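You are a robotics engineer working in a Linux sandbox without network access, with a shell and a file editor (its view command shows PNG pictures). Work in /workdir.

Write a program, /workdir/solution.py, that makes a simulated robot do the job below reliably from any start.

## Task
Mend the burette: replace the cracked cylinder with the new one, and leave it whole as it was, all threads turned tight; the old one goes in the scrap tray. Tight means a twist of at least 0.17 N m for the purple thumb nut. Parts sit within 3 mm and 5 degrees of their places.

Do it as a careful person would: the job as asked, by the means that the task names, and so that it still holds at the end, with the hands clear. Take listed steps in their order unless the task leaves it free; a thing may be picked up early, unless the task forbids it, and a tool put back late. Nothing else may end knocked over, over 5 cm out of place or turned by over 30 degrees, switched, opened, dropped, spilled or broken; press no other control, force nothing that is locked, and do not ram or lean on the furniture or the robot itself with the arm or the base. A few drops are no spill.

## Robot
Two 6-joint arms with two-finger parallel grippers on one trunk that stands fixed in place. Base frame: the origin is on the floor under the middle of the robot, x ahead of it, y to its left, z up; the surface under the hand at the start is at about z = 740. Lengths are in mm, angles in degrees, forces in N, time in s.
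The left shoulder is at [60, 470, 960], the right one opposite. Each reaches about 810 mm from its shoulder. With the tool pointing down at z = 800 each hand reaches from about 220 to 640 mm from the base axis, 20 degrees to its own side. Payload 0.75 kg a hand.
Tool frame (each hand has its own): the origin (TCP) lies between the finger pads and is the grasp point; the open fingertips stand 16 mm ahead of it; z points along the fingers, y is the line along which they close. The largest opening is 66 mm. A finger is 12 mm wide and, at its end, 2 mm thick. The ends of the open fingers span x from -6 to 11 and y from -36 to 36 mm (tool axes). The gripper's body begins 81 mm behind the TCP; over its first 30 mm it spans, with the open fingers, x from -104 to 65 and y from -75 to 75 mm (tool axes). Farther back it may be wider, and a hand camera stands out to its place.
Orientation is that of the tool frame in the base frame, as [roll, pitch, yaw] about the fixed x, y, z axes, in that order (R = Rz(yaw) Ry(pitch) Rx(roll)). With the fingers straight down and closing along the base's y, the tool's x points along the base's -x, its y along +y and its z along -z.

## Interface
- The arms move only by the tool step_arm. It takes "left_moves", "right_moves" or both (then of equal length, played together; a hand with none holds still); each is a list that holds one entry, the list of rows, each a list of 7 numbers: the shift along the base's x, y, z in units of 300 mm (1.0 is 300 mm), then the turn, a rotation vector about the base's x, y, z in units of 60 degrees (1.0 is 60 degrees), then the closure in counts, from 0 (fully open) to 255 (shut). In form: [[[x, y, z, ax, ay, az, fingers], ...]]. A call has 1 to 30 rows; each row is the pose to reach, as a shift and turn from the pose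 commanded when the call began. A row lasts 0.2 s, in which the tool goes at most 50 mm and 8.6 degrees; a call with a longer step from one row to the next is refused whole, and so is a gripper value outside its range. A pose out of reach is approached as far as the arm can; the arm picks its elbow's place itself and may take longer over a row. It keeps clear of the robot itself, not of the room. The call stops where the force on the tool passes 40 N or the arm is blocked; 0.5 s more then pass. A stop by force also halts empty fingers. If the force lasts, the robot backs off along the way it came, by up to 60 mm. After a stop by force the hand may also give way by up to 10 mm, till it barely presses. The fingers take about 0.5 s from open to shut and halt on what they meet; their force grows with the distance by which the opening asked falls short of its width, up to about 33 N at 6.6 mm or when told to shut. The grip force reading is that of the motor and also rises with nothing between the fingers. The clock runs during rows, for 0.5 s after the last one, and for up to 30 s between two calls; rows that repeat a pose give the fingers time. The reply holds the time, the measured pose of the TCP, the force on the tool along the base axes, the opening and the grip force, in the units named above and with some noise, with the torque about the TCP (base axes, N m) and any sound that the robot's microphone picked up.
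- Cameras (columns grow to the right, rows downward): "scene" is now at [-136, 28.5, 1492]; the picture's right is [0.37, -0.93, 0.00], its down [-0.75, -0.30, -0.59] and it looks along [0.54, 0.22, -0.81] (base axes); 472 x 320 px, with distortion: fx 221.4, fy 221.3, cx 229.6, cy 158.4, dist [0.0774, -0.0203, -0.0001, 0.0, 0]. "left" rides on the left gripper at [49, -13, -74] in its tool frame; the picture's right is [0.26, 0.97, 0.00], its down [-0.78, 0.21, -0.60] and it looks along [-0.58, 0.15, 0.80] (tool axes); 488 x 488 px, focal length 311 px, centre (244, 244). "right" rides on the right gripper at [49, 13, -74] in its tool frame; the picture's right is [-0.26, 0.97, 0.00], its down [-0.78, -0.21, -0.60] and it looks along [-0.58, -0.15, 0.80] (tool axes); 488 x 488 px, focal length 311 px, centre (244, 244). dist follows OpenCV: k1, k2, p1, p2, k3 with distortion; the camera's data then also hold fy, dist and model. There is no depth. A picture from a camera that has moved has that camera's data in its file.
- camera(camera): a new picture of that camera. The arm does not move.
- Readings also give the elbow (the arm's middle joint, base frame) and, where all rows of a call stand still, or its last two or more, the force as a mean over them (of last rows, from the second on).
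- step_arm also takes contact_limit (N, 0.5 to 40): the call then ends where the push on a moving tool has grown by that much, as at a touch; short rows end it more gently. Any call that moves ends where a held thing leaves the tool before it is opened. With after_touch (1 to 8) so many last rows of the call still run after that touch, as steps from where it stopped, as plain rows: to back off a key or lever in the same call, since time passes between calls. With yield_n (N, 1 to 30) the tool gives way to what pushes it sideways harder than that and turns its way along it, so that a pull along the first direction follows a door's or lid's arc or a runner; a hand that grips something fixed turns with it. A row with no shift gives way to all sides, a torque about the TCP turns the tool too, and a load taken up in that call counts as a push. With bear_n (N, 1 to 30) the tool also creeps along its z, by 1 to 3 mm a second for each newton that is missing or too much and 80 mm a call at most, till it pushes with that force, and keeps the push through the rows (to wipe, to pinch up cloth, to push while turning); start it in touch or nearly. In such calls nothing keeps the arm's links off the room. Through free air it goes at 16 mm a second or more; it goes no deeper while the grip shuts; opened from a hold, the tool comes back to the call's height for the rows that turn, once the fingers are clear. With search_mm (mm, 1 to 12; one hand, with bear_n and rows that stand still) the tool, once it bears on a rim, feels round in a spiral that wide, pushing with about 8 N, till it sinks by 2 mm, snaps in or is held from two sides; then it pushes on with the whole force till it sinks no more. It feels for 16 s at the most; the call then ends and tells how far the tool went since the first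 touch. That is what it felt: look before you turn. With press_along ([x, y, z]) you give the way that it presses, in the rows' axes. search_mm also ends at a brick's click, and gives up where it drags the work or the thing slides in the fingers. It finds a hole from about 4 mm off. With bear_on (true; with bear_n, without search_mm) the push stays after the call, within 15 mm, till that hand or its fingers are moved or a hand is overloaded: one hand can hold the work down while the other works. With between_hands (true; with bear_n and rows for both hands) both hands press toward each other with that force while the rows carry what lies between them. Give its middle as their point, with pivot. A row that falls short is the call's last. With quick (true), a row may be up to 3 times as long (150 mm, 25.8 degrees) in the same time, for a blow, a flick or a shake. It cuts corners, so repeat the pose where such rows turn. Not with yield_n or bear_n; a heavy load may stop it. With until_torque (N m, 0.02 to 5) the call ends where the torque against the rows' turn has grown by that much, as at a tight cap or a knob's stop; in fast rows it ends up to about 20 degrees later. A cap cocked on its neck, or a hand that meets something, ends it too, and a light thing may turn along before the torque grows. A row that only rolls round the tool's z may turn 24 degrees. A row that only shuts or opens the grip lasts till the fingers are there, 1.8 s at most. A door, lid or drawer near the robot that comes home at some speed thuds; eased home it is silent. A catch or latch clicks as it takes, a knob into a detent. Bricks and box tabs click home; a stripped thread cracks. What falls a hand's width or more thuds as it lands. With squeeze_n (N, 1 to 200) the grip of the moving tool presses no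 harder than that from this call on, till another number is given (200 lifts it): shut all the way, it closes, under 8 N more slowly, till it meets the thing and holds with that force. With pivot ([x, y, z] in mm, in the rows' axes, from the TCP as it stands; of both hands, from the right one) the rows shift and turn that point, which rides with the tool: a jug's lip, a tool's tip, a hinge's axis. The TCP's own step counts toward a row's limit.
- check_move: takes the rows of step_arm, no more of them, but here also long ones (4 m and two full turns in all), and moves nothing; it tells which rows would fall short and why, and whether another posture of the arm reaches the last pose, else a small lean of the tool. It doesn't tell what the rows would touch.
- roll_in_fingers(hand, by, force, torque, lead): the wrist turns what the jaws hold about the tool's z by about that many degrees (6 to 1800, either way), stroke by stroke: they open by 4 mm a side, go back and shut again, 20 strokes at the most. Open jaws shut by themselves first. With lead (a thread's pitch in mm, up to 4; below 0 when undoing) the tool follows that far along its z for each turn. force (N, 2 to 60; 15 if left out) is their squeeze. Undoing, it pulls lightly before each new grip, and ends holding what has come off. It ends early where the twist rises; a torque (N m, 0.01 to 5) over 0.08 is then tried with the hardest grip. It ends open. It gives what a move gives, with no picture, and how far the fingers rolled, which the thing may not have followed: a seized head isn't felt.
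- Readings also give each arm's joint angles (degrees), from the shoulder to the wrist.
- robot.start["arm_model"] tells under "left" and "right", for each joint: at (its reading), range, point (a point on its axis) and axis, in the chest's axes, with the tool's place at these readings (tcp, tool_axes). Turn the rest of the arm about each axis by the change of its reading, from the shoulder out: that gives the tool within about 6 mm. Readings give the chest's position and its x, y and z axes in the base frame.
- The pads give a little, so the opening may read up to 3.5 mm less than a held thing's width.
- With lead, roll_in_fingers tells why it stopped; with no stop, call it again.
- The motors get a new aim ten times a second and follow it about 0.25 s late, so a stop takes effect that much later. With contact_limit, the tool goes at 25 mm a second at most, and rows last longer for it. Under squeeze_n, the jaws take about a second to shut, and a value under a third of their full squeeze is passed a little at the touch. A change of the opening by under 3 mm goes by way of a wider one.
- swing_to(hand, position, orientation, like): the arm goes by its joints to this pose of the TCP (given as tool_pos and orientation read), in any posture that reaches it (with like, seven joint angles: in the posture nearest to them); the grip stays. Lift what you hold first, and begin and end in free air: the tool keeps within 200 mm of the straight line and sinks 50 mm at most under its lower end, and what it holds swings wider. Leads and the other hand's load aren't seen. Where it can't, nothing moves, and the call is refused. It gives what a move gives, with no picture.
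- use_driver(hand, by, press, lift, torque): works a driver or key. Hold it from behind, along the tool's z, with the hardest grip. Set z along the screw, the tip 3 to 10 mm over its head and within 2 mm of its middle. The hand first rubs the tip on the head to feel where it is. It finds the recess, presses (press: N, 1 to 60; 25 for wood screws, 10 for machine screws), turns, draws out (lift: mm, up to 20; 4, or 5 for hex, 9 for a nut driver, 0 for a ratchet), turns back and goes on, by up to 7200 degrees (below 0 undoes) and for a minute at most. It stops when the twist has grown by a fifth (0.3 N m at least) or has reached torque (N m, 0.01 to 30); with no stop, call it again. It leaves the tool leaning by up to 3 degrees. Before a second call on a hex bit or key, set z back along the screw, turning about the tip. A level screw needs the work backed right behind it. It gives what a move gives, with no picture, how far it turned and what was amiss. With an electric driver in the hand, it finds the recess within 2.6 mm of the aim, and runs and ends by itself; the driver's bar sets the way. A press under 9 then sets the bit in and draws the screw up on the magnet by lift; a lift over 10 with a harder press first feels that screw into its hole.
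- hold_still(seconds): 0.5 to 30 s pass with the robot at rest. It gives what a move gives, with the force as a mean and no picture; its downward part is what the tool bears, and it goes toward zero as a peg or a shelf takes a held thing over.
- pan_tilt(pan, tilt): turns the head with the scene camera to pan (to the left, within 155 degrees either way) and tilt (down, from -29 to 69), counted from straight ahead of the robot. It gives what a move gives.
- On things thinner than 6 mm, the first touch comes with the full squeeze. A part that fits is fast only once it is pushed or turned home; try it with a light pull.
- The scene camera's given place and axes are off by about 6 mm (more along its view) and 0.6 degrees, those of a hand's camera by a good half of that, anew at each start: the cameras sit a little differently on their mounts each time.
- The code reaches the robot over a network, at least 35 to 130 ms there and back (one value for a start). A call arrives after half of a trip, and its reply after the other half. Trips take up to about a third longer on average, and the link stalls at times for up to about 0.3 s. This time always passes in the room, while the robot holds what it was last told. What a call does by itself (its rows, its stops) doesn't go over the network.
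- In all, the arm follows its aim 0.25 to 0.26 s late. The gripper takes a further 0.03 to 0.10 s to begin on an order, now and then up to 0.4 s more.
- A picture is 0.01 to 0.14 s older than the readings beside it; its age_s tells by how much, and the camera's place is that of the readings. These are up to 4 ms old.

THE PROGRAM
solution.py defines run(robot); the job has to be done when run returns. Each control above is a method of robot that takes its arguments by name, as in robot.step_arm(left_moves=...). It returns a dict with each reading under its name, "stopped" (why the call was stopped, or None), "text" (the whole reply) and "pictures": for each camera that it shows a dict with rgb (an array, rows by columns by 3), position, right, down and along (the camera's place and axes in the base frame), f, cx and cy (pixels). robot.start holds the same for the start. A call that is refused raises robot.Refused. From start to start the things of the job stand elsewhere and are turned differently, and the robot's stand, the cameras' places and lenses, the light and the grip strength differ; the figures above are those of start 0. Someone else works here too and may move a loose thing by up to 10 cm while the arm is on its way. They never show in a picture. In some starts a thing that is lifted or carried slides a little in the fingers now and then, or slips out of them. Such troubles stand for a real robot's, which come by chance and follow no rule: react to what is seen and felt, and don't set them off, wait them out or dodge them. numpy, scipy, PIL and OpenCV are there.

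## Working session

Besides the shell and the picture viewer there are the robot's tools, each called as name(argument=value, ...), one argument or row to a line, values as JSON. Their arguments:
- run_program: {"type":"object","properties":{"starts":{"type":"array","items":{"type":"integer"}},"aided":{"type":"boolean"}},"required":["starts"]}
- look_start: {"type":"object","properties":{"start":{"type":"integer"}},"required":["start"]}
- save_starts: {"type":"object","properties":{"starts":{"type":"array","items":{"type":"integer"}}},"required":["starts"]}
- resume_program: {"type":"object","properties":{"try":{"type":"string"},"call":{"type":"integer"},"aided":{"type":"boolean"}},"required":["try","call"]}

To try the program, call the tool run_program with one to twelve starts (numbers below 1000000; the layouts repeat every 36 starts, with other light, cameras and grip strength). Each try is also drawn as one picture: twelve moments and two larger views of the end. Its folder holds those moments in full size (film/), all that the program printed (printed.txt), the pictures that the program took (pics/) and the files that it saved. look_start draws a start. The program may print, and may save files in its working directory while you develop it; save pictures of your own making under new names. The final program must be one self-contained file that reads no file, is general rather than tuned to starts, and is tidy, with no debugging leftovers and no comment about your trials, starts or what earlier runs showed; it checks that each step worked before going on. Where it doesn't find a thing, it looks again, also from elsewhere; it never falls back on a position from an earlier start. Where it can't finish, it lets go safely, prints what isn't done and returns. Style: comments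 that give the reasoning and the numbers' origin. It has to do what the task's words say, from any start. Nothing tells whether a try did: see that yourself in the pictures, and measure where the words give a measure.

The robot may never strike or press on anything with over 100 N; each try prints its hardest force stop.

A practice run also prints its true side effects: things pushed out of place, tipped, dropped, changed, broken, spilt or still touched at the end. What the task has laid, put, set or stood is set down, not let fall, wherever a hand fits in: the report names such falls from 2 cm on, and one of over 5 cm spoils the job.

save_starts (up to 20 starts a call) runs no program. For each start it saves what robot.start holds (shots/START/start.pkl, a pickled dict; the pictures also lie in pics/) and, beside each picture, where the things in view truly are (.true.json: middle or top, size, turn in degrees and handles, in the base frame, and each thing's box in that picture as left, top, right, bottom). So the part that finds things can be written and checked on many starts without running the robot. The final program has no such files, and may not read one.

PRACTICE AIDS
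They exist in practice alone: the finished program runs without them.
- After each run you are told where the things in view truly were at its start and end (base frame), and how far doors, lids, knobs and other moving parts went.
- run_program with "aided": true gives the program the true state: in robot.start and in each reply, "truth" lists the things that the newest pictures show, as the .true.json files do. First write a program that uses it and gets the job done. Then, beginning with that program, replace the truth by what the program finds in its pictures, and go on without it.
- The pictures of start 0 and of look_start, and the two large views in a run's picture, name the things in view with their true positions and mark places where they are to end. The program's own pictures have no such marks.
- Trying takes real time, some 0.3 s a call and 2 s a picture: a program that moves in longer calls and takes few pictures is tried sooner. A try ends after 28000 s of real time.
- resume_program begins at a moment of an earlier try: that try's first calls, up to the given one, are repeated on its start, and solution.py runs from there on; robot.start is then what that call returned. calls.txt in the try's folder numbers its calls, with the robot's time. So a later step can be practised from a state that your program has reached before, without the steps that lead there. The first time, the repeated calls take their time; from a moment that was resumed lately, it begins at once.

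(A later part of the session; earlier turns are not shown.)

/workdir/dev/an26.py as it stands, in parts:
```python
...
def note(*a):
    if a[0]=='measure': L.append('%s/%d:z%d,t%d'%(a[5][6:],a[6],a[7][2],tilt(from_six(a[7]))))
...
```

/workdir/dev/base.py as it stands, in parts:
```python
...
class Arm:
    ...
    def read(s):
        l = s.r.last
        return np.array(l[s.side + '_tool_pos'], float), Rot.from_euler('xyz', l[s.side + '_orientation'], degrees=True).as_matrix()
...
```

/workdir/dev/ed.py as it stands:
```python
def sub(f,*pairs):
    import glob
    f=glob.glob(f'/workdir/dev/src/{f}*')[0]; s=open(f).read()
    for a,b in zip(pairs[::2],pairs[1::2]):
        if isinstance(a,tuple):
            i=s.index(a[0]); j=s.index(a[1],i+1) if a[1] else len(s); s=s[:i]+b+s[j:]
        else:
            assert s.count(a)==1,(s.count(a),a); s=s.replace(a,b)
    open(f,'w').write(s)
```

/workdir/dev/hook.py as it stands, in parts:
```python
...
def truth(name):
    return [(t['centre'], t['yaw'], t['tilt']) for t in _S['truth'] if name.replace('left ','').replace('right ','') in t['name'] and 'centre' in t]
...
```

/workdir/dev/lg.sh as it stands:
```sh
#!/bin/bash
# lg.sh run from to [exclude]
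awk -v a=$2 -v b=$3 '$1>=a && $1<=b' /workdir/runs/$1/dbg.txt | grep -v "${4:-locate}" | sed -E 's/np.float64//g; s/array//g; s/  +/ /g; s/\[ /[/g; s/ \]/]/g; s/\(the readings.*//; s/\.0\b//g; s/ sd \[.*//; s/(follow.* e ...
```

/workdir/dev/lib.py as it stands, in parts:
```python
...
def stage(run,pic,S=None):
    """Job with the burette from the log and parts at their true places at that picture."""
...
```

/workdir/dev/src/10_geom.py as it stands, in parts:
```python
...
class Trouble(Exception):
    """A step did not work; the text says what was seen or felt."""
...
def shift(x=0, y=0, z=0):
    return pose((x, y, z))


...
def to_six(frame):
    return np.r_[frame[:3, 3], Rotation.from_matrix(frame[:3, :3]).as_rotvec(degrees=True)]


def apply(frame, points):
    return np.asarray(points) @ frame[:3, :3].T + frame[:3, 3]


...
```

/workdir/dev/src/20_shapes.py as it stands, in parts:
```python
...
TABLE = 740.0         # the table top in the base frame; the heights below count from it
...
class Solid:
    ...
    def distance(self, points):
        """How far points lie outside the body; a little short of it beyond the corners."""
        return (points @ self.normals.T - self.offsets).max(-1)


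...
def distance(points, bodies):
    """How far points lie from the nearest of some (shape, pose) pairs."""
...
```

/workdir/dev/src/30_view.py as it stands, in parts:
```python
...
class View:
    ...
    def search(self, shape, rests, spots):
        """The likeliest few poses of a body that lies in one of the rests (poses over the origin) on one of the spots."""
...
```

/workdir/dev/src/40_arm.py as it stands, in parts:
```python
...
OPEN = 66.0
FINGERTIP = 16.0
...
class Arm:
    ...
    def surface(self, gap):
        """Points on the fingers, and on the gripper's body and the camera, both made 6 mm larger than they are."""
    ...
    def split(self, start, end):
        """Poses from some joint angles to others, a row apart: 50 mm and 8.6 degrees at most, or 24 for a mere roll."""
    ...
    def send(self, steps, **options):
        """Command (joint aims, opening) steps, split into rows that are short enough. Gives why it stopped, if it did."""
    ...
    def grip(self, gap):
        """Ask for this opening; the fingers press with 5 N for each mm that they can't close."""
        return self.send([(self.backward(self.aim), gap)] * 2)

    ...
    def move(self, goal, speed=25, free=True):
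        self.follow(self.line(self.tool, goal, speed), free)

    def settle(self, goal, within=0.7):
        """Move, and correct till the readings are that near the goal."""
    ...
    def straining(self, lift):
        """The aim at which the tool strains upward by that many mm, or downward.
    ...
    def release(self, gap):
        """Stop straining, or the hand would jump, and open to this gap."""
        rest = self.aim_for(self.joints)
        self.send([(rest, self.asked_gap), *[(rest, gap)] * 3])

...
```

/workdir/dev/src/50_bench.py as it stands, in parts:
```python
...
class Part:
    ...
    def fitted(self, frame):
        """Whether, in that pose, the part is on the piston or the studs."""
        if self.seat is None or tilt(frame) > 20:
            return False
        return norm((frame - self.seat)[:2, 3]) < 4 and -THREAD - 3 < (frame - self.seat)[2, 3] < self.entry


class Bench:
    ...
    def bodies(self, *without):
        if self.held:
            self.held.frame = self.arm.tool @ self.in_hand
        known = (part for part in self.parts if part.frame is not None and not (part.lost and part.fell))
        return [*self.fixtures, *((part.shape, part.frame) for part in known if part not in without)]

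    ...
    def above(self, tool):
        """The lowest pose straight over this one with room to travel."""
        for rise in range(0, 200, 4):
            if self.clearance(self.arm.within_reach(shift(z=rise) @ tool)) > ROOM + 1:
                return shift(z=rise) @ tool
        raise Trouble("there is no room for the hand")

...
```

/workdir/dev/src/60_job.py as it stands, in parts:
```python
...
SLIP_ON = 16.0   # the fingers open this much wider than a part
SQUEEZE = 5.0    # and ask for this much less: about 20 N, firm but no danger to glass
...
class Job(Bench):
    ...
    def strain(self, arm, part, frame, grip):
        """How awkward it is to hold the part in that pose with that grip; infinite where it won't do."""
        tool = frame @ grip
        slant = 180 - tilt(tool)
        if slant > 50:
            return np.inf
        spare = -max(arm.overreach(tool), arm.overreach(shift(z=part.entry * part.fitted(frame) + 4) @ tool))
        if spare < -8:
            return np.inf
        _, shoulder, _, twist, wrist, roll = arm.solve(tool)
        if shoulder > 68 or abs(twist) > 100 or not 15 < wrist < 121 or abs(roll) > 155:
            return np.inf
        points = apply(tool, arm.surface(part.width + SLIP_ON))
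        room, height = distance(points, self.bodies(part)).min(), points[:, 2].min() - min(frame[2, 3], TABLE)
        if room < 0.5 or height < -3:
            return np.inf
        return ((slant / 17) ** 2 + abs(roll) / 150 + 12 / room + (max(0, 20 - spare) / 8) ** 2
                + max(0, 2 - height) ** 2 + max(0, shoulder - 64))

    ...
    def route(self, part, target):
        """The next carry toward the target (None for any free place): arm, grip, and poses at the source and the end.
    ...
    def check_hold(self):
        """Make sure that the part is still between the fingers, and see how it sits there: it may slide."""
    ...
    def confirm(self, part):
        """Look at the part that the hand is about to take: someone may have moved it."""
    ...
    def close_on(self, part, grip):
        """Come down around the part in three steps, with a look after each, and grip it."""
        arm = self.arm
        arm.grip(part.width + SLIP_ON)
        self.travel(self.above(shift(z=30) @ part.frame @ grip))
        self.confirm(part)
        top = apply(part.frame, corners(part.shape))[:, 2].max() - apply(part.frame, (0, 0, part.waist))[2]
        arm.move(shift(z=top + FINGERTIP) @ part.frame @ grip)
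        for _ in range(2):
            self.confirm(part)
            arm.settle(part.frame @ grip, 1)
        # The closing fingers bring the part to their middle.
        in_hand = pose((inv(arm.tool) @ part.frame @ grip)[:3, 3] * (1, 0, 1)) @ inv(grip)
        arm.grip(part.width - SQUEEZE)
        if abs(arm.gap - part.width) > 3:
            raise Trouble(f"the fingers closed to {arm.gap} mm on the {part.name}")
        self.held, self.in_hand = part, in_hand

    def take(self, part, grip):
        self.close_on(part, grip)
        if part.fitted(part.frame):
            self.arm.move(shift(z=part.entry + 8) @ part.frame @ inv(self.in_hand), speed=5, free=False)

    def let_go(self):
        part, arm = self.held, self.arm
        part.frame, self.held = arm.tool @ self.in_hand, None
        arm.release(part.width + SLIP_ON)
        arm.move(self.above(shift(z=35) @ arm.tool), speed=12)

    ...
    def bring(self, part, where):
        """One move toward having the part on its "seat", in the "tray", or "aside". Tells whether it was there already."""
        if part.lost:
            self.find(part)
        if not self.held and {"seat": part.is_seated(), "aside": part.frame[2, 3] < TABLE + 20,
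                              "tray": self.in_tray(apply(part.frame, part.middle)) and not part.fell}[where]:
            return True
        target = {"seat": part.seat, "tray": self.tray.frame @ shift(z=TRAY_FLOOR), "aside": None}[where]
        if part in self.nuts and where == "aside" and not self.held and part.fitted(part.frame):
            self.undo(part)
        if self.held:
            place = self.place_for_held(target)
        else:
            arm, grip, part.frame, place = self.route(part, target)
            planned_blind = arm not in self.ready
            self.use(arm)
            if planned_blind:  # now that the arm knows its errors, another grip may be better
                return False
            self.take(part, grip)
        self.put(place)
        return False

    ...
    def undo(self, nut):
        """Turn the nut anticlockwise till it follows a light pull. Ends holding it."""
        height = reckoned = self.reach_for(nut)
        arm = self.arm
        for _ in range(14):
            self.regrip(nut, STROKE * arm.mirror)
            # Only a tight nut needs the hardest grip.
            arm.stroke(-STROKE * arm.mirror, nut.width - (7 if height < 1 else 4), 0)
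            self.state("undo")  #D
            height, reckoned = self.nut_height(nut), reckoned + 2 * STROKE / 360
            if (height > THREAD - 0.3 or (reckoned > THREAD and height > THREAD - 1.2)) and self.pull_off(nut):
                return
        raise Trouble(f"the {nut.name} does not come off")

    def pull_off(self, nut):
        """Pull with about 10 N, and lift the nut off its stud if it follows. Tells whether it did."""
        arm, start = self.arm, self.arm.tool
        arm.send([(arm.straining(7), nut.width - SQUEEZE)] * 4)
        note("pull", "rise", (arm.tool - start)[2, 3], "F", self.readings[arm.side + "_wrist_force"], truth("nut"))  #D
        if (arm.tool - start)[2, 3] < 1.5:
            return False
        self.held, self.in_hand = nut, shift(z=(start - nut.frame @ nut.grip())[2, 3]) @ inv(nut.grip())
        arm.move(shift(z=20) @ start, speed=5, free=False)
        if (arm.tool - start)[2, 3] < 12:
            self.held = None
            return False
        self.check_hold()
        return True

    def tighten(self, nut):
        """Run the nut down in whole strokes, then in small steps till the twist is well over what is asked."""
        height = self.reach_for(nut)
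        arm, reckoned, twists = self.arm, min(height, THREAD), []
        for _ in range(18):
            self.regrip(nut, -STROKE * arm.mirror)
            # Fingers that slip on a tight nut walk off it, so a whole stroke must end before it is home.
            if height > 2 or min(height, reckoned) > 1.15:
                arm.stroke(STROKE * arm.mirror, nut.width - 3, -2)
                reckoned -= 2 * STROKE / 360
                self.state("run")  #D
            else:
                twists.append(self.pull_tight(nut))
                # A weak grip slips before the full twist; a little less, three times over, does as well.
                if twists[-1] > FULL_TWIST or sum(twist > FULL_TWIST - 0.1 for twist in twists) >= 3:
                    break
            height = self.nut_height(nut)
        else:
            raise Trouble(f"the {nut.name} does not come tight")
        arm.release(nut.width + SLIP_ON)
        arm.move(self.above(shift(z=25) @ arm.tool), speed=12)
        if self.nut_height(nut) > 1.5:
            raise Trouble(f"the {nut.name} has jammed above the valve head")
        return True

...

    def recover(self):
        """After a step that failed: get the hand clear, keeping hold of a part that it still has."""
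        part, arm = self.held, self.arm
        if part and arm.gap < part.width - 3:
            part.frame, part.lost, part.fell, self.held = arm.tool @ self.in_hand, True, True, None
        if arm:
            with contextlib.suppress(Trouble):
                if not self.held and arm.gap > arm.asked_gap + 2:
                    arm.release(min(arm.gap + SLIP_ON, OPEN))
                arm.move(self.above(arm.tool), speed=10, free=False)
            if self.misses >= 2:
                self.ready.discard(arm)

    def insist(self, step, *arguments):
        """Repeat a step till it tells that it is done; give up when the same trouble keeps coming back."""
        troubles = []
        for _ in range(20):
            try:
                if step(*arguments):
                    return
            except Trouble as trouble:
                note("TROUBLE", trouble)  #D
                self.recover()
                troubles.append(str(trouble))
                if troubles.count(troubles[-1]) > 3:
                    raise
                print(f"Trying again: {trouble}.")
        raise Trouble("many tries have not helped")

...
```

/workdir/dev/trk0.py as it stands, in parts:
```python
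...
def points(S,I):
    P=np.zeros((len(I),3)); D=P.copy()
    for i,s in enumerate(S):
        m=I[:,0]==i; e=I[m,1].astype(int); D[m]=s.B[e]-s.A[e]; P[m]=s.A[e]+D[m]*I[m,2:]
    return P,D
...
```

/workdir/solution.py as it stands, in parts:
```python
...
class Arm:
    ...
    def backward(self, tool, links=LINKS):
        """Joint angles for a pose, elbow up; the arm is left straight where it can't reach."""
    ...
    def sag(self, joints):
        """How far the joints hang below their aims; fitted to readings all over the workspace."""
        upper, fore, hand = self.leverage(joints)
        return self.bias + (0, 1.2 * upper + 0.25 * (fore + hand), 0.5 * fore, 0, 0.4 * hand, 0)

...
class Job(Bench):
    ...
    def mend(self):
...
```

```bash
cd /workdir; dev/lg.sh 027_start3616 17 95 locate 150
```

```text
17 29s nut pic 7 [0.0 0.0 0.8 -0.1 0.1 0.] share 1.0 115 height 0.8 []
18 31s follow left [436.9 21.1 864.2] err [-0.4 -0.9 -0.0] F [-14.9, 16.3, -3.9] gap 39.9 
19 32s follow left [438.0 21.4 865.9] err [0.6 -0.6 1.5] F [0, 0.7, -0.1] gap 39.9 
20 34s follow left [437.7 21.8 863.1] err [0.3 -0.2 -1.2] F [6.6, -8.2, 1] gap 39.9 
21 34s nut pic 8 [0.0 -0.1 -0.3 -0.0 0.0 -0.] share 0.8 111 height 0.4 []
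23 36s follow left [436.4 23.3 862.4] err [-0.9 1.2 -4.3] F [-11.5, 11.2, -4.4] gap 39.9 
24 38s follow left [438.2 21.2 866.6] err [0.8 -0.8 -0.2] F [-4.7, 4.8, -1.1] gap 39.9 
25 41s follow left [437.0 23.0 862.2] err [-0.3 0.9 -2.0] F [-11.7, 12.6, -4.8] gap 35.9 
26 45s undo tool [-0.4 -43.3 122.7] tilt [1.7 -1.5] q6 159.7 gap 23.9 32.3 [7.3, -8.2, 1.6] [0.28, 0.31, -0.0]
27 45s nut pic 9 [0.1 0.2 1.1 -0.6 0.2 -0.] share 0.8 74 height 1.5 []
29 52s follow left [436.7 22.6 865.3] err [-0.6 0.5 1.0] F [-13.8, 14.8, -4] gap 35.9 
30 56s undo tool [-0.4 -42.7 126.1] tilt [1.7 -1.5] q6 159.4 gap 23.7 15.7 [7, -7.2, 3.1] [0.28, 0.1, -0.0]
31 56s nut pic 10 [0.1 0.3 1.0 -0.6 0.2 0.] share 0.8 76 height 2.6 []
32 61s follow left [437.9 20.5 871.0] err [0.5 -1.5 6.7] F [1, -1.3, 1.2] gap 36.8 
33 62s follow left [437.9 20.1 867.7] err [0.5 -1.9 3.4] F [3.2, -4.4, 1.7] gap 36.8 
34 64s follow left [436.8 22.3 861.5] err [-0.5 0.3 -2.7] F [-12.1, 13.6, -3] gap 36.8 
35 67s undo tool [0.0 -43.5 121.9] tilt [1.2 -1.5] q6 159.3 gap 23.7 18.3 [11.8, -13.8, 4.5] [0.26, -0.03, -0.0]
36 67s nut pic 11 [0.2 0.1 0.5 -0.4 0.2 0.] share 0.8 72 height 3.1 []
38 70s follow left [436.6 23.5 859.3] err [-0.7 1.4 -7.4] F [15.7, -17.3, 4.5] gap 40.7 
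39 72s follow left [438.7 21.0 873.1] err [1.3 -1.0 6.3] F [-16, 18.1, -3] gap 40.5 
40 73s follow left [436.2 22.6 859.2] err [-1.1 0.5 -7.5] F [18.7, -20.9, 3.3] gap 40.5 
41 74s follow left [437.1 21.7 868.5] err [-0.2 -0.3 1.7] F [11, -11.9, 2] gap 40.5 
42 79s follow left [437.4 21.1 866.8] err [0.0 -0.9 2.2] F [-14.9, 15.1, -3.1] gap 36.5 
43 84s undo tool [0.0 -44.1 127.3] tilt [1.5 -1.7] q6 159.5 gap 24.1 19.5 [-20.2, 23.7, -1.6] [-0.24, -0.18, 0.0]
44 84s nut pic 12 [0.1 0.2 0.8 -0.4 0.1 0.] share 0.8 74 height 4 []
45 88s follow left [436.7 22.9 863.5] err [-0.6 0.8 -1.9] F [7.1, -7.5, 0.4] gap 36.1 
46 92s undo tool [-0.0 -43.0 124.0] tilt [1.7 -1.8] q6 159.1 gap 23.5 18.7 [-5.2, 6, 0.5] [-0.01, -0.18, -0.0]
47 92s nut pic 13 [0.1 0.4 1. -0.5 0.4 0.] share 0.8 70 height 5 []
48 97s follow left [437.4 22.8 869.3] err [0.1 0.7 2.8] F [-14.1, 17, -3.8] gap 36.3 
49 99s follow left [437.7 22.0 869.0] err [0.3 -0.0 2.5] F [-14.4, 17.5, -3.1] gap 36.3 
50 103s undo tool [0.2 -43.9 130.0] tilt [1.5 -2.0] q6 159.2 gap 23.9 18.1 [-4.3, 3.8, -0.3] [-0.04, -0.22, 0.0]
51 103s nut pic 14 [0.2 0.2 0.7 -0.4 0.3 -0.] share 0.8 75 height 5.7 []
52 105s pull rise 2.8 F [9.2, -9.7, -6.6] []
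53 106s REPLY step_arm stopped in row 6 (left hand): the force on the tool passed its limit at 40 N 
53 106s follow left [437.6 22.3 872.7] err [-0.1 0.4 -17.2] F [5.6, -5.7, 0.8] gap 23.3 stopped in row 6 (left hand): the force on the tool passed its
53 106s TROUBLE the left arm was stopped: stopped in row 6 (left hand): the force on the tool passed its limit at 40 N 
54 108s follow left [437.5 22.7 873.6] err [0.0 0.2 -19.0] F [-13.4, 15.4, -19.7] gap 23.5 
54 108s put right thumb nut 1.1 [300. 120. 740.0]
55 110s REPLY step_arm stopped in row 5 (left hand): the force on the tool passed its limit at 40 N 
55 110s follow left [437.5 22.7 873.5] err [137.5 -97.2 36.3] F [-17.4, 18.5, -9.8] gap 23.5 stopped in row 5 (left hand): the force on the tool passe
55 110s TROUBLE the left arm was stopped: stopped in row 5 (left hand): the force on the tool passed its limit at 40 N 
56 112s REPLY step_arm stopped in row 5 (left hand): the held thing left the tool; the commanded pose is now the measured one {'stopped in row 5 (left
56 112s follow left [436.6 22.8 880.1] err [-0.9 0.0 -9.4] F [5.9, -6.8, 2.6] gap 19.3 stopped in row 5 (left hand): the held thing left the tool; the
56 112s put right thumb nut 1.1 [300. 120. 740.0]
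58 120s follow left [298.5 120.1 830.7] err [-1.4 0.1 -6.4] F [-3.5, 3.7, -3.3] gap 18.9 
58 120s TROUBLE the right thumb nut is not between the fingers
59 121s follow left [298.7 120.1 831.0] err [0.1 0. 0.3] F [1.4, -2.2, -2.5] gap 18.9 
60 124s follow left [237.6 182.9 943.7] err [2.2 -1.9 0.5] F [4.4, -5.1, -1.4] gap 18.9 
61 124s search 15 [(0.64, ([441.65, 17.76, 843.0])), (0.63, ([586.75, -99.25, 752.5])), (0.61, ([584.77, -97.73, 752.5]))]
61 124s measure right thumb nut pic 15 [1.6 -0.7 0.6 -0.3 -0.3 0.] share 0.9 33 [5.6 -48.8 103.6 -0.3 -0.3 0.1] []
61 124s measure right thumb nut pic 15 [0. 0. 0. 0. 0. 0.] share 0.0 0 [149.4 -164.5 12.5 100.7 41.9 -100.7] []
61 124s measure right thumb nut pic 15 [0. 0. 0. 0. 0. 0.] share 0.0 0 [147.4 -163.0 12.5 90.6 52.4 -90.6] []
61 124s measure right thumb nut pic 15 [0. 0. 0. 0. 0. 0.] share 0.0 0 [131.9 -170.1 16.5 -35.3 84.8 35.3] []
61 124s measure right thumb nut pic 15 [-0.8 -1.4 0.6 -0. 0. 0.] share 0.8 18 [11.1 -53.4 118.6 0.2 -180. 0.] []
61 124s measure right thumb nut pic 15 [0. 0. 0. 0. 0. 0.] share 0.0 0 [151.4 -167.0 12.5 90.6 52.4 -90.6] []
61 124s route right thumb nut [((6.6), 'left', 12, ([300., 120.])), ((6.5), 'left', 12, ([300., 15.]))]
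63 130s follow left [439.7 18.2 904.9] err [-1.8 -0.3 11.5] F [1.1, -3, 2.9] gap 39.9 
64 130s measure right thumb nut pic 16 [-4.4 4.6 4.7 0.5 0.5 -0.] share 0.9 116 [1.1 -44.0 108.4 0.0 0.2 -44.8] []
64 130s measure right thumb nut pic 16 [-4.2 4.6 8.4 0. 0. -0.] share 0.7 102 [1.2 -44.1 127.1 68.4 165.9 -0.3] []
65 132s follow left [438.4 24.1 891.0] err [1.1 0.9 1.3] F [4.7, -4.6, 0.6] gap 39.9 
66 132s measure right thumb nut pic 17 [-0.0 -0.0 0.3 -0.0 0.0 -0.] share 0.8 101 [1.0 -44.1 108.7 -0.0 0.2 -44.8] []
66 132s measure right thumb nut pic 17 [0.0 -0.1 4.2 0. -0. 0.] share 0.5 85 [1.1 -44.2 127.6 -68.5 -166.1 -0.1] []
67 133s follow left [438.6 22.7 870.2] err [1.3 -0.4 1.7] F [0.5, -0.7, -0.6] gap 39.9 
68 135s follow left [437.5 22.2 869.5] err [0.2 -0.9 1.0] F [4.1, -5.9, 0] gap 39.9 
69 136s follow left [437.5 23.5 868.7] err [0.3 0.3 0.2] F [10, -10.5, 2.7] gap 39.9 
71 138s follow left [435.8 24.7 867.8] err [-1.3 1.6 -0.7] F [-6, 5.1, -3] gap 39.9 
72 139s follow left [436.9 23.8 868.8] err [-0.3 0.6 0.3] F [-3.9, 4.4, -2.4] gap 39.9 
74 142s follow left [435.3 23.9 870.4] err [-1.3 0.3 -11.8] F [7.5, -6.4, -13.1] gap 23.5 
74 142s put right thumb nut 1.6 [300. 15. 740.0]
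75 144s REPLY step_arm stopped in row 6 (left hand): the held thing left the tool; the commanded pose is now the measured one {'stopped in row 6 (left
75 144s follow left [418.7 19.1 907.9] err [118.6 1.2 71.8] F [-13.6, 15.3, -2.3] gap 21 stopped in row 6 (left hand): the held thing left the tool; t
75 144s TROUBLE the left arm was stopped: stopped in row 6 (left hand): the held thing left the tool; the commanded pose is now the measured one
76 146s follow left [419.6 18.7 907.7] err [0.9 -0.3 -0.1] F [-9.8, 12, -1.5] gap 18.9 
76 146s put right thumb nut 1.7 [300. 120. 740.0]
77 149s follow left [302.0 124.8 823.5] err [2.0 1.9 -12.5] F [8.7, -9.2, -3] gap 18.9 
77 149s TROUBLE the right thumb nut is not between the fingers
78 150s follow left [301.1 124.4 827.3] err [-0.9 -0.3 -4.1] F [3.2, -4.2, 1.4] gap 18.9 
79 153s follow left [238.8 185.9 936.0] err [0.5 -0.5 -7.1] F [4.3, -5.5, -1.3] gap 18.9 
80 153s search 19 [(0.59, ([441.65, 17.76, 843.0])), (0.56, ([449.63, 13.74, 858.0])), (0.55, ([612. , -114. , 740.0]))]
80 153s measure right thumb nut pic 19 [1.4 -0.9 1.0 -0.6 -0.6 -0.] share 0.9 36 [5.5 -49.0 104.0 -0.6 -0.6 0.1] []
80 153s measure right thumb nut pic 19 [-0.6 -1.9 0.9 -0. 0. 0.] share 0.6 18 [11.3 -53.9 118.9 0.2 -180. 0.] []
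80 153s measure right thumb nut pic 19 [0. 0. 0. 0. 0. 0.] share 0.0 0 [174.7 -179.2 0.0 -0. -0. 0.1] []
80 153s measure right thumb nut pic 19 [0. 0. 0. 0. 0. 0.] share 0.0 0 [178.7 -187.2 15.0 -0.2 180. -0.] []
80 153s measure right thumb nut pic 19 [0.0 -3.1 0.4 -0. 0. 0.6] share 0.5 8 [132.0 -177.3 16.9 -35.7 84.7 35.7] []
80 153s measure right thumb nut pic 19 [0. 0. 0. 0. 0. 0.] share 0.0 0 [146.9 -162.5 16.5 110.3 29.7 -110.3] []
80 153s route right thumb nut [((6.1), 'left', 12, ([300., 120.])), ((6), 'left', 12, ([300., 15.]))]
82 159s follow left [439.1 19.1 897.9] err [-2.2 0.5 4.1] F [-14.6, 15.8, -3.1] gap 39.9 
83 159s measure right thumb nut pic 20 [-5.2 5.2 4.4 0.8 0.7 -0.] share 0.9 111 [0.2 -43.6 108.5 0.1 0.2 -44.8] []
83 159s measure right thumb nut pic 20 [-5.0 5.1 8.2 0. 0. 0.] share 0.6 96 [0.2 -43.6 127.3 68.3 165.6 -0.6] []
84 160s follow left [434.5 24.6 885.2] err [-1.8 1. -4.5] F [-3.1, 3.9, -1.5] gap 39.9 
86 162s follow left [435.2 23.4 868.2] err [-1.2 -0.1 -0.0] F [-0.1, 0.4, -1.2] gap 39.9 
87 163s follow left [435.3 23.5 867.9] err [-1.1 -0.0 -0.3] F [-5.2, 6.8, -4.2] gap 39.9 
88 165s follow left [436.6 22.5 870.5] err [0.2 -1.0 2.2] F [-4.1, 3.5, -1.6] gap 39.9 
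89 166s follow left [436.5 22.8 870.7] err [0.1 -0.7 2.4] F [-10, 11, -3.1] gap 39.9 
90 167s follow left [437.9 22.9 872.5] err [1.5 -0.6 4.2] F [-12.1, 12.9, -2] gap 39.9 
91 169s follow left [437.2 23.2 870.0] err [0.8 -0.3 1.7] F [-6.8, 7.4, -3.4] gap 39.9 
93 170s follow left [436.8 23.6 869.4] err [0.4 0.0 1.1] F [-10.4, 11, -3] gap 39.9 
95 174s follow left [435.1 24.1 875.2] err [-1.4 0.7 -7.7] F [-4.1, 5.2, -8.1] gap 23.3 
95 174s put right thumb nut 1.6 [300. 15. 740.0]
```

```bash
cd /workdir; cat > dev/lag.py <<'E'
# replay a run and print every free follow: wanted joint move, miss, slack and bias (shoulder, elbow)
import sys,pickle,numpy as np
runname=sys.argv[1]; upto=int(sys.argv[2])
G={}; exec(compile(open(f'/workdir/runs/{runname}/solution.py').read(),'s','exec'),G); G['_S']['mute']=True
Arm=G['Arm']; f0=Arm.follow
def f(self,path,free=True,before=()):
    q=self.joints; sl=self.slack.copy(); rest=self.backward(self.aim)+self.sag(q)-q
    try: f0(self,path,free,before)
    finally: print(len(G['_S']['log']),'W' if before else ' ',len(path),'rest',rest[1:3],'want',(path[-1]-q)[1:3],'miss',(self.joints-path[-1])[1:3],'slack',sl[1:3],'bias',self.bias[1:3])
Arm.follow=f
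try: G['Job'](G['Logged'](None,(runname,upto))).mend()
except G['ReplayEnd'] as e: print(e)
E
python3 dev/lag.py 027_start3616 52
```

```text
1   7 rest [-0.  0.] want [-35.12  43.9 ] miss [ 0.26 -0.69] slack [1.1  0.44] bias [ 0.02 -0.05]
2   7 rest [-0.06  0.11] want [-35.38  33.67] miss [-0.12 -0.08] slack [1.1  0.44] bias [-0.03  0.  ]
5   3 rest [-0.03 -0.06] want [ 45.23 -41.45] miss [-0.26  0.63] slack [1.11 0.45] bias [ 0.2 -0.1]
11   3 rest [ 0.09 -0.06] want [ 17.77 -18.76] miss [-0.83  1.43] slack [1.15 0.47] bias [ 0.31 -0.07]
13   3 rest [ 0.58 -0.85] want [-1.77  3.18] miss [0.39 0.27] slack [1.2 0.5] bias [ 0.38 -0.16]
16   3 rest [-0.52  0.05] want [ 14.54 -23.45] miss [ 0.47 -1.21] slack [1.19 0.51] bias [ 0.27 -0.12]
18   2 rest [-0.26  0.69] want [1.98 1.21] miss [ 0.21 -0.4 ] slack [1.17 0.5 ] bias [ 0.29 -0.11]
19   1 rest [-0.11  0.27] want [-0.21  0.4 ] miss [ 0.25 -0.78] slack [1.14 0.5 ] bias [ 0.19 -0.14]
20   1 rest [-0.19  0.49] want [-0.25  0.78] miss [ 0.23 -0.22] slack [1.11 0.53] bias [ 0.23 -0.17]
23   1 rest [-0.01 -0.04] want [-0.5   0.18] miss [0.37 0.1 ] slack [1.16 0.55] bias [ 0.37 -0.1 ]
24   1 rest [-0.24 -0.05] want [-0.37 -0.1 ] miss [ 0.44 -0.8 ] slack [1.2  0.53] bias [ 0.39 -0.14]
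25 W 1 rest [-0.34  0.61] want [-0.19  0.8 ] miss [0.16 0.07] slack [1.22 0.45] bias [ 0.48 -0.11]
29 W 1 rest [ 0.3  -0.25] want [ 0.3 -0.5] miss [-0.21  0.2 ] slack [1.23 0.4 ] bias [ 0.41 -0.07]
32 W 1 rest [ 0.14 -0.12] want [ 0.33 -0.32] miss [-0.16 -0.96] slack [1.27 0.43] bias [ 0.15 -0.11]
33   1 rest [0.01 0.67] want [0.16 0.96] miss [ 0.45 -1.52] slack [1.36 0.41] bias [ 0.05 -0.16]
34   1 rest [-0.41  1.21] want [-0.45  1.52] miss [ 0.48 -0.41] slack [1.4  0.49] bias [ 0.17 -0.12]
38   1 rest [-0.02  0.02] want [-0.82  0.65] miss [0.08 1.26] slack [1.46 0.48] bias [ 0.52 -0.07]
39   1 rest [ 0.17 -1.01] want [-0.08 -1.26] miss [-0.18 -0.85] slack [1.53 0.47] bias [ 0.25 -0.15]
40   1 rest [-0.06  0.67] want [0.18 0.85] miss [0.57 0.32] slack [1.48 0.38] bias [ 0.6  -0.11]
41   1 rest [-0.24 -0.25] want [-0.57 -0.32] miss [-0.47  0.58] slack [1.32 0.32] bias [ 0.52 -0.12]
42 W 1 rest [ 0.35 -0.52] want [ 0.68 -0.58] miss [ 0.29 -0.98] slack [1.3  0.31] bias [ 0.44 -0.15]
45 W 1 rest [ 0.13 -0.15] want [-0.25  0.83] miss [-0.05  0.47] slack [1.33 0.29] bias [ 0.5  -0.09]
48 W 1 rest [ 0.33 -0.55] want [ 0.28 -1.02] miss [-0.19 -0.18] slack [1.36 0.26] bias [ 0.35 -0.06]
49   1 rest [0.05 0.18] want [0.19 0.18] miss [-0.17 -0.16] slack [1.4  0.25] bias [ 0.26 -0.07]
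52   4 rest [-1.98  0.28] want [-2.12  0.87] miss [ 2.12 -0.87] slack [1.43 0.28] bias [ 0.26 -0.07]
end
```

```bash
cd /workdir; for r in 026_start2013 027_start3611 027_start3609 027_start3629; do n=$(grep -m1 "left the tool" runs/$r/dbg.txt | cut -d' ' -f1); echo == $r; dev/lg.sh $r $((n-2)) $((n+6)) "locate\|share 0.[0-5]\|TROUBLE" 170 | head -16; done
```

```text
== 026_start2013
127 254s REPLY step_arm stopped in row 10 (left hand): the held thing left the tool; the commanded pose is now the measured one {'stopped in row 10 (left hand)': 'the hel
127 254s follow left [445.8 9.5 884.2] err [0.2 0.1 2.0] F [3.4, -4.4, 1.9] gap 31.3 stopped in row 10 (left hand): the held thing left the tool; the commanded pose is no
128 255s follow left [445.9 9.5 884.1] err [0.1 0. -0.1] F [2.4, -3.7, 1.4] gap 31.3 
129 258s follow left [378.4 68.0 929.5] err [0.5 -3.2 -8.2] F [9.3, -11.3, 0.6] gap 31.3 
130 258s measure valve head pic 43 [0.1 -0.5 0. 0.3 1.2 0.4] share 0.9 109 [-0.0 -0.5 88.0 0.3 1.2 0.4] []
130 258s measure valve head pic 43 [-0.9 0.7 -6.9 0.9 1.9 0.6] share 0.9 105 [-1.2 0.8 89.8 0.9 1.9 0.6] []
130 258s measure valve head pic 43 [-5.8 6.2 -7.5 3.2 3.6 0.7] share 0.6 65 [-6.2 6.7 98.1 3.3 3.6 0.7] []
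130 258s route valve head [((5), 'left', 18, ([315., 180.])), ((4.9), 'left', 18, ([330., 225.]))]
132 262s follow left [446.2 13.9 875.0] err [0.2 4.3 -2.4] F [-0.8, -2, -1.5] gap 52.4 
== 027_start3611
236 424s measure valve head pic 77 [0.1 -0.7 -0.3 0. -0. -0.0] share 0.8 313 [-27.2 207.2 0.6 0. -0. 0.2] []
237 425s put valve head 1.6 [508.5 120.9 828.]
238 428s REPLY step_arm stopped in row 9 (left hand): the held thing left the tool; the commanded pose is now the measured one {'stopped in row 9 (left hand)': 'the held 
238 428s follow left [498.3 301.6 889.1] err [-10.1 179.4 -1.6] F [13.3, -4.3, -1.7] gap 31.2 stopped in row 9 (left hand): the held thing left the tool; the commanded po
239 429s follow left [497.2 304.7 889.3] err [-1.0 3.1 0.2] F [10.2, -4.3, -1.9] gap 31.2 
240 433s follow left [408.6 323.1 943.1] err [0.1 3.1 5.0] F [4.1, -1.4, -1.2] gap 31.2 
241 433s search 78 [(0.7, ([492., 326., 740.])), (0.63, ([492., 326., 740.])), (0.43, ([488., 306., 740.]))]
241 433s measure valve head pic 78 [-0.8 0.6 0.8 0.6 0.1 -3.7] share 0.9 105 [-18.2 205.7 0.8 0.6 0.2 -18.4] []
241 433s measure valve head pic 78 [-0.9 0.5 1.1 0.3 -0.1 11.1] share 0.9 102 [-18.3 205.6 1.1 0.3 -0.0 -18.5] []
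241 433s measure valve head pic 78 [3.0 4.5 1.0 0.7 0.1 -18.6] share 0.9 107 [-18.2 205.6 1.0 0.7 0.1 -18.4] []
241 433s route valve head [((2.7), 'left', 6, ([508.5 , 120.9]))]
243 439s follow left [489.1 329.4 840.2] err [-2.3 1.8 9.3] F [-9.3, 2.3, -0.1] gap 52.3 
244 439s measure valve head pic 79 [-0.0 -0.3 0.2 -0.8 -1.4 -0.2] share 0.7 178 [-18.1 205.2 1.0 0.0 -1.2 -18.7] []
== 027_start3609
228 403s follow right [541.4 -269.0 761.1] err [0.6 0.0 0.9] F [-5.8, -2.7, -0.8] gap 52.3 
229 404s put valve head 1.4 [461.0 -80.4 828.]
230 408s REPLY step_arm stopped in row 14 (right hand): the held thing left the tool; the commanded pose is now the measured one {'heard': 'thud', 'stopped in row 14 (rig
230 408s follow right [467.3 -93.1 889.3] err [6.3 -12.8 -2.1] F [14.2, 13.1, 2.5] gap 31.1 stopped in row 14 (right hand): the held thing left the tool; the commanded po
231 409s follow right [468.1 -93.8 889.2] err [0.8 -0.7 -0.1] F [5.3, 4.8, -0.3] gap 31.1 
232 412s follow right [392.9 -147.3 938.9] err [2.4 -1.7 -2.9] F [10.7, 10.9, 1.6] gap 31.1 
233 412s search 68 [(0.65, ([532., -206., 740.])), (0.63, ([536., -210., 740.])), (0.58, ([528., -206., 740.]))]
233 412s measure valve head pic 68 [0.3 -1.9 0.4 0.8 -0.4 -3.2] share 0.9 105 [70.0 -128.1 0.4 0.8 -0.3 -18.8] []
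233 412s measure valve head pic 68 [-3.2 1.8 -0.2 -0.2 -0.1 10.9] share 0.9 95 [70.3 -128.5 -0.2 -0.1 -0.2 -19.6] []
233 412s measure valve head pic 68 [3.5 -1.6 1.5 1.2 -0.4 -17.8] share 0.9 96 [69.2 -127.8 1.5 1.2 -0.4 -18.4] []
233 412s route valve head [((3.1), 'right', 0, ([461.05, -80.4]))]
235 418s follow right [531.1 -206.2 839.3] err [-1.0 1.8 8.9] F [-5.9, -3.5, 0.3] gap 52.1 
236 418s measure valve head pic 69 [0.4 -0.5 -0.0 -1.2 -0.4 -0.8] share 0.8 223 [70.5 -128.8 0.3 -0.2 -0.9 -19.7] []
== 027_start3629
145 271s measure new cylinder pic 51 [0.0 -0.0 -0.1 -0. 0. 0.] share 0.8 229 [64.6 -121.9 0.1 -0. 0. -29.8] []
146 273s put new cylinder 1.1 [463.3 212.1 768.]
147 277s REPLY step_arm stopped in row 15 (left hand): the held thing left the tool; the commanded pose is now the measured one {'stopped in row 15 (left hand)': 'the hel
147 277s follow left [469.1 207.5 924.8] err [5.8 -5.0 55.1] F [-7.8, 5.4, -1.6] gap 24.9 stopped in row 15 (left hand): the held thing left the tool; the commanded pose 
148 278s follow left [469.7 206.7 926.] err [0.6 -0.8 1.2] F [-7.3, 5.7, -2.1] gap 24.9 
149 281s follow left [386.0 244.5 938.0] err [1.2 -2.1 -3.9] F [9.1, -5.5, 1.4] gap 24.9 
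150 281s search 52 [(0.33, ([637. , 8.02, 755.])), (0.33, ([667. , 59.98, 755.])), (0.32, ([648.24, 1.02, 755.]))]
150 281s measure new cylinder pic 52 [-0.9 -3.5 0.1 -0. 0. 1.4] share 1.0 11 [174.0 -207.6 15.1 -47.9 80.4 47.9] []
150 281s measure new cylinder pic 52 [-0.8 -3.3 0.1 -0. 0. 0.6] share 1.0 12 [202.9 -154.8 15.1 90.1 52.9 -90.1] []
150 281s measure new cylinder pic 52 [-1.5 -1.8 -0.0 -0. 0. -2.7] share 0.9 11 [182.6 -212.0 14.9 -56.1 76.7 56.1] []
150 281s measure new cylinder pic 52 [-1.4 -1.8 -0.0 -0. 0. -2.6] share 0.9 11 [200.7 -154.8 14.9 81.9 60.1 -81.9] []
150 281s measure new cylinder pic 52 [3.2 -5.3 0.8 0. -0. -0.7] share 0.6 5 [166.2 -189.6 15.8 -23.0 87.8 23.0] []
150 281s measure new cylinder pic 52 [2.9 -5.4 0.8 0. -0. -0.9] share 0.6 5 [218.2 -160.3 15.8 110.8 28.9 -110.8] []
151 286s follow left [391.4 155.4 940.5] err [-1.3 1.5 -1.5] F [-4.4, 5.5, -3.7] gap 24.9 
152 286s search 53 [(0.17, ([365.21, 420.79, 755.])), (0.17, ([322.79, 463.21, 755.])), (0.17, ([359. , 416.02, 755.]))]
153 293s follow left [461.3 297.6 941.5] err [0.1 -2.3 -0.5] F [8.1, -4.3, 2.4] gap 24.9 
```

View /workdir/runs/027_start3629/film.png

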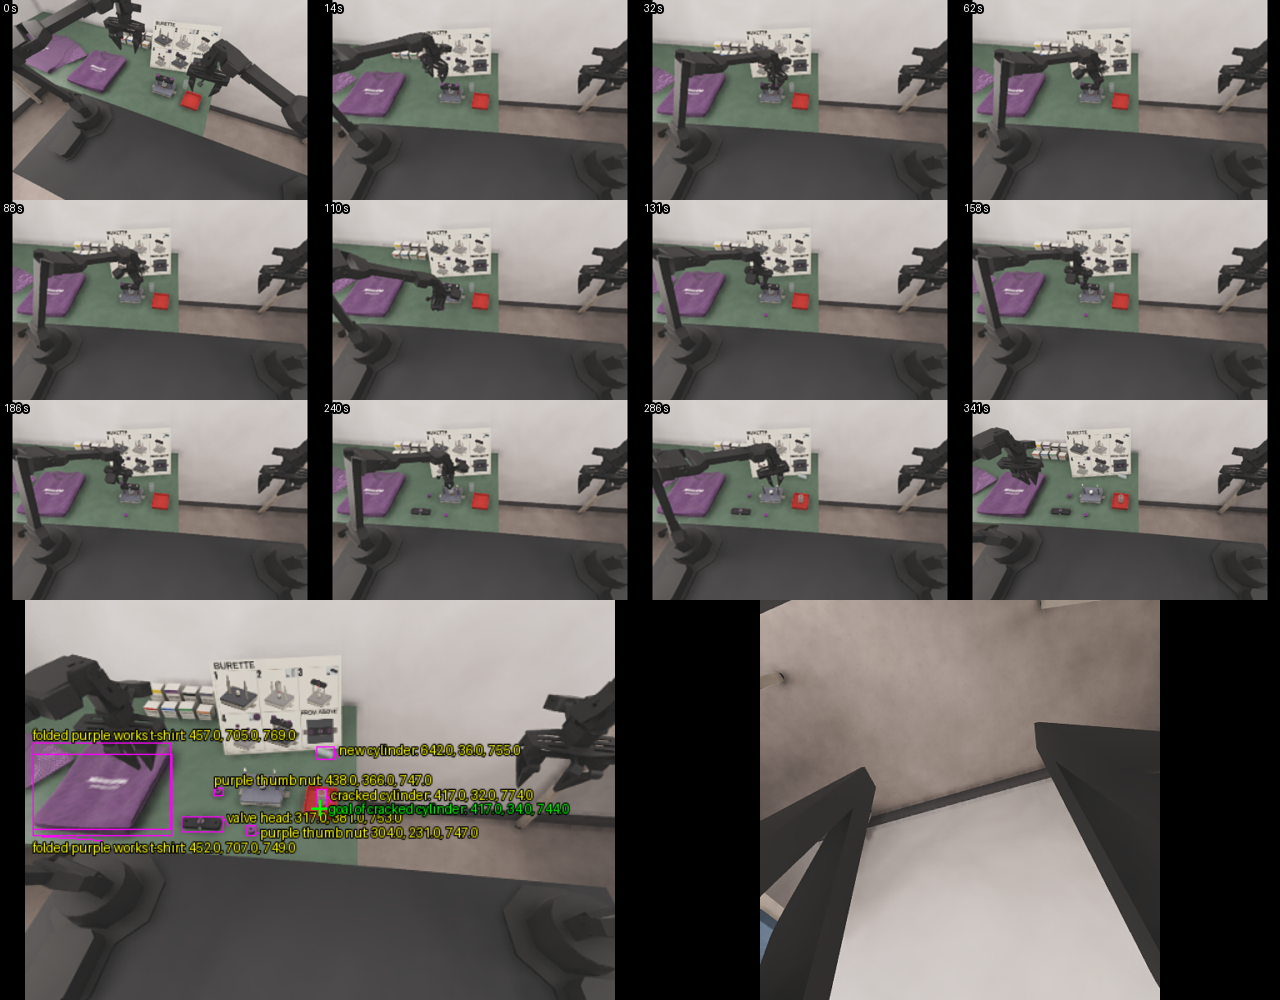

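```bash
cd /workdir; python3 - <<'E'
exec(open('/workdir/dev/ed.py').read())
sub('60','''        points = apply(tool, arm.surface(part.width + SLIP_ON))
        room, height = distance(points, self.bodies(part)).min(), points[:, 2].min() - min(frame[2, 3], TABLE)
        if room < 0.5 or height < -3:
''','''        points = apply(tool, arm.surface(part.width + SLIP_ON))
        room, height = distance(points, self.bodies(part)).min(), points[:, 2].min() - part.underside(frame, TABLE)
        if room < 0.5 or height < -part.width / 3:  # to spare the table, the grip may end up to that much higher
''',
('''        arm.move(shift(z=top + FINGERTIP)''','''        # The closing fingers'''),'''        arm.move(shift(z=top + FINGERTIP) @ part.frame @ grip)
        dip = part.underside(part.frame, TABLE) - apply(part.frame @ grip, arm.surface(arm.gap))[:, 2].min()
        for _ in range(2):
            self.confirm(part)
            arm.settle(shift(z=max(0, dip - 1)) @ part.frame @ grip, 1)
''',
('    def take(self, part, grip):','    def let_go'),'''    def lift_off(self):
        """Lift the held part off the piston or the studs. If it is seen to stay there, the fingers let it go."""
        part, arm = self.held, self.arm
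        with contextlib.suppress(Trouble):  # the look tells more than the stop
            arm.move(shift(z=part.entry + 9 + (part.seat - arm.tool @ self.in_hand)[2, 3]) @ arm.tool, speed=5, free=False)
        self.check_hold()
        if part.fitted(arm.tool @ self.in_hand):
            self.let_go()
            raise Trouble(f"the {part.name} does not come off")

''',
'''            self.take(part, grip)
''','''            self.close_on(part, grip)
            if part.fitted(part.frame):
                self.lift_off()
''',
('    def pull_off(self, nut):','    def tighten'),'''    def comes_free(self, nut):
        """Pull with about 10 N. Tells whether the nut is seen to follow: the hand also rises when the fingers slide."""
        arm, start, stood = self.arm, self.arm.tool, nut.frame
        arm.send([(arm.straining(7), nut.width - SQUEEZE)] * 4)
        note("pull", "rise", (arm.tool - start)[2, 3], "F", self.readings[arm.side + "_wrist_force"], truth("nut"))  #D
        if (arm.tool - start)[2, 3] < 1.5:
            return False
        self.held, self.in_hand = nut, shift(z=(start - stood @ nut.grip())[2, 3]) @ inv(nut.grip())
        self.check_hold()
        if (arm.tool @ self.in_hand - stood)[2, 3] < 1:
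            self.held, nut.frame = None, stood
        return self.held is nut

''',
'''and self.pull_off(nut):
                return
''','''and self.comes_free(nut):
                self.lift_off()
                return
''',
('    def recover(self):','    def insist'),'''    def notice_loss(self):
        part, arm = self.held, self.arm
        if part:
            arm.grip(arm.asked_gap)  # right after a slip the fingers are still closing
            if arm.gap < part.width - 3:
                part.frame, part.lost, part.fell, self.held = arm.tool @ self.in_hand, True, True, None

    def recover(self):
        """After a step that failed: get the hand clear, keeping hold of a part that it still has."""
        arm = self.arm
        if arm:
            self.notice_loss()
            with contextlib.suppress(Trouble):
                if not self.held and arm.gap > arm.asked_gap + 2:
                    arm.release(min(arm.gap + SLIP_ON, OPEN))
                arm.move(self.above(arm.tool), speed=10, free=False)
            if self.misses >= 2:
                self.ready.discard(arm)

''')
E
cat dev/an27.py; grep -h "pull rise" runs/02[5-7]*/dbg.txt | awk '{print $5}' | sort -n | tr '\n' ' '
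```

```text
import sys; exec(open('/workdir/dev/lib.py').read()); note=lambda *a:None
rng=np.random.default_rng(0)
for run in('024_start21','024_start31','024_start34'):
    job,_=stage(run,45); out=[]; t=_time.time()
    for k in range(10):
        part=(job.old,job.nuts[0])[k%2]; keep=part.frame
        while True:
            p=job.burette[:3,3]+np.r_[rng.uniform(-170,110),rng.uniform(-220,200),0]
            if distance(p+(0,0,10),job.bodies(part))>35: break
        part.frame=pose(p)@part.resting(turn('z',rng.uniform(0,360))@turn('y',90)); r=''
        for i in range(3):
            try: arm,g,_,part.frame=job.route(part,part.seat)
            except Trouble: r+='X'; break
            r+='L' if tilt(part.frame)>45 else 'U'
            if r[-1]=='U': break
        out.append(r+('(%d,%d)'%tuple(p[:2]) if 'X' in r else '')); part.frame=keep
    print(run,out,round(_time.time()-t))
-0.36 -0.3 -0.27 -0.21 -0.2 -0.17 -0.11 -0.1 -0.1 -0.1 -0.1 -0.09 -0.09 -0.09 -0.08 -0.02 -0.0 0.0 0.0 0.01 0.09 0.09 0.1 0.1 0.1 0.1 0.1 0.1 0.1 0.1 0.1 0.11 0.11 0.19 0.2 0.2 0.2 0.2 0.2 0.2 0.2 0.21 0.21 0.22 0.29 0.29 0.3 0.41 1.2 1.78 2.5 2.82 2.88 3.01 3.07 3.29 3.38 3.49 3.54 3.62 3.63 3.63 3.69 3.82 3.96 4.03 4.07 4.22 4.25 4.31 4.37 4.71 4.8 4.91 5.33 5.71 5.82 5.83 5.93 5.99 6.27 6.35 6.35 6.38 6.4 6.54 6.6 7.14 7.17 7.2 7.23 7.24 7.32 7.38 7.39 7.39 7.41 7.47 7.5 7.5 7.57 7.58 7.62 7.66 7.67 7.81 7.88 8.03 8.1 8.13 8.13 8.36 8.5 8.56 8.92 9.97 10.35 10.86 10.89 11.24 
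```

```bash
cd /workdir; python3 - <<'E'
exec(open('/workdir/dev/ed.py').read())
sub('60','part.underside(frame, TABLE)','min(frame[2, 3], TABLE)','part.underside(part.frame, TABLE)','min(part.frame[2, 3], TABLE)',
('    def notice_loss(self):','    def insist'),'''    def recover(self):
        """After a step that failed: get the hand clear, keeping hold of a part that it still has."""
        part, arm = self.held, self.arm
        if not arm:
            return
        with contextlib.suppress(Trouble):
            if not part and arm.gap > arm.asked_gap + 2:
                arm.release(min(arm.gap + SLIP_ON, OPEN))
            arm.move(self.above(arm.tool), speed=10, free=False)
        if part and arm.gap < part.width - 2.5:
            part.frame, part.lost, part.fell, self.held = arm.tool @ self.in_hand, True, True, None
        if self.misses >= 2:
            self.ready.discard(arm)

''')
E
cat > /tmp/a.py <<'E'
exec(open('/workdir/dev/lib.py').read())
import collections
G=collections.defaultdict(list)
for d in glob.glob('/workdir/runs/02[4-7]*'):
    g=None
    for l in open(d+'/dbg.txt'):
        m=re.search(r' gap (\S+)',l)
        if m: g=float(m[1])
        m=re.search(r'inhand (.*?) pic',l)
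        if m: G[m[1].split()[-1]].append(g)
for k,v in G.items(): print(k,np.percentile(v,[0,1,50,99,100]))
job,_=stage('027_start3629',58); print(to_six(job.new.frame), apply(job.new.frame,job.new.middle))
job.arm=job.arms[0]
print([to_six(x) if hasattr(x,'shape') else x.side for x in job.route(job.new,job.new.seat)])
E
grep "measure new" runs/027_start3629/dbg.txt | tail -3 | cut -c1-200; python3 /tmp/a.py
```

```text
160 316s measure new cylinder pic 57 [ 1.56  0.5   1.05  0.   -0.    0.82] share 0.61 30 [ 209.28 -158.9    16.05   90.05   53.03  -90.05] []
160 316s measure new cylinder pic 57 [-1.91  2.52  1.33 -0.    0.   -4.6 ] share 0.98 56 [ 181.28 -211.41   16.33  -54.77   77.39   54.77] []
160 316s measure new cylinder pic 57 [-1.88  2.49  1.28 -0.    0.   -4.53] share 0.98 56 [ 201.24 -154.85   16.28   83.29   59.01  -83.29] []
nut [23.  23.  23.5 24.2 24.3]
head [35.6 35.6 35.8 35.9 35.9]
cylinder [28.1 28.3 28.7 29.2 29.2]Traceback (most recent call last):
  File "/tmp/a.py", line 12, in <module>
    job,_=stage('027_start3629',58); print(to_six(job.new.frame), apply(job.new.frame,job.new.middle))
          ~~~~~^^^^^^^^^^^^^^^^^^^^
  File "<string>", line 33, in stage
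  File "<string>", line 15, in getview
  File "<string>", line 12, in getpic
IndexError: list index out of range
```

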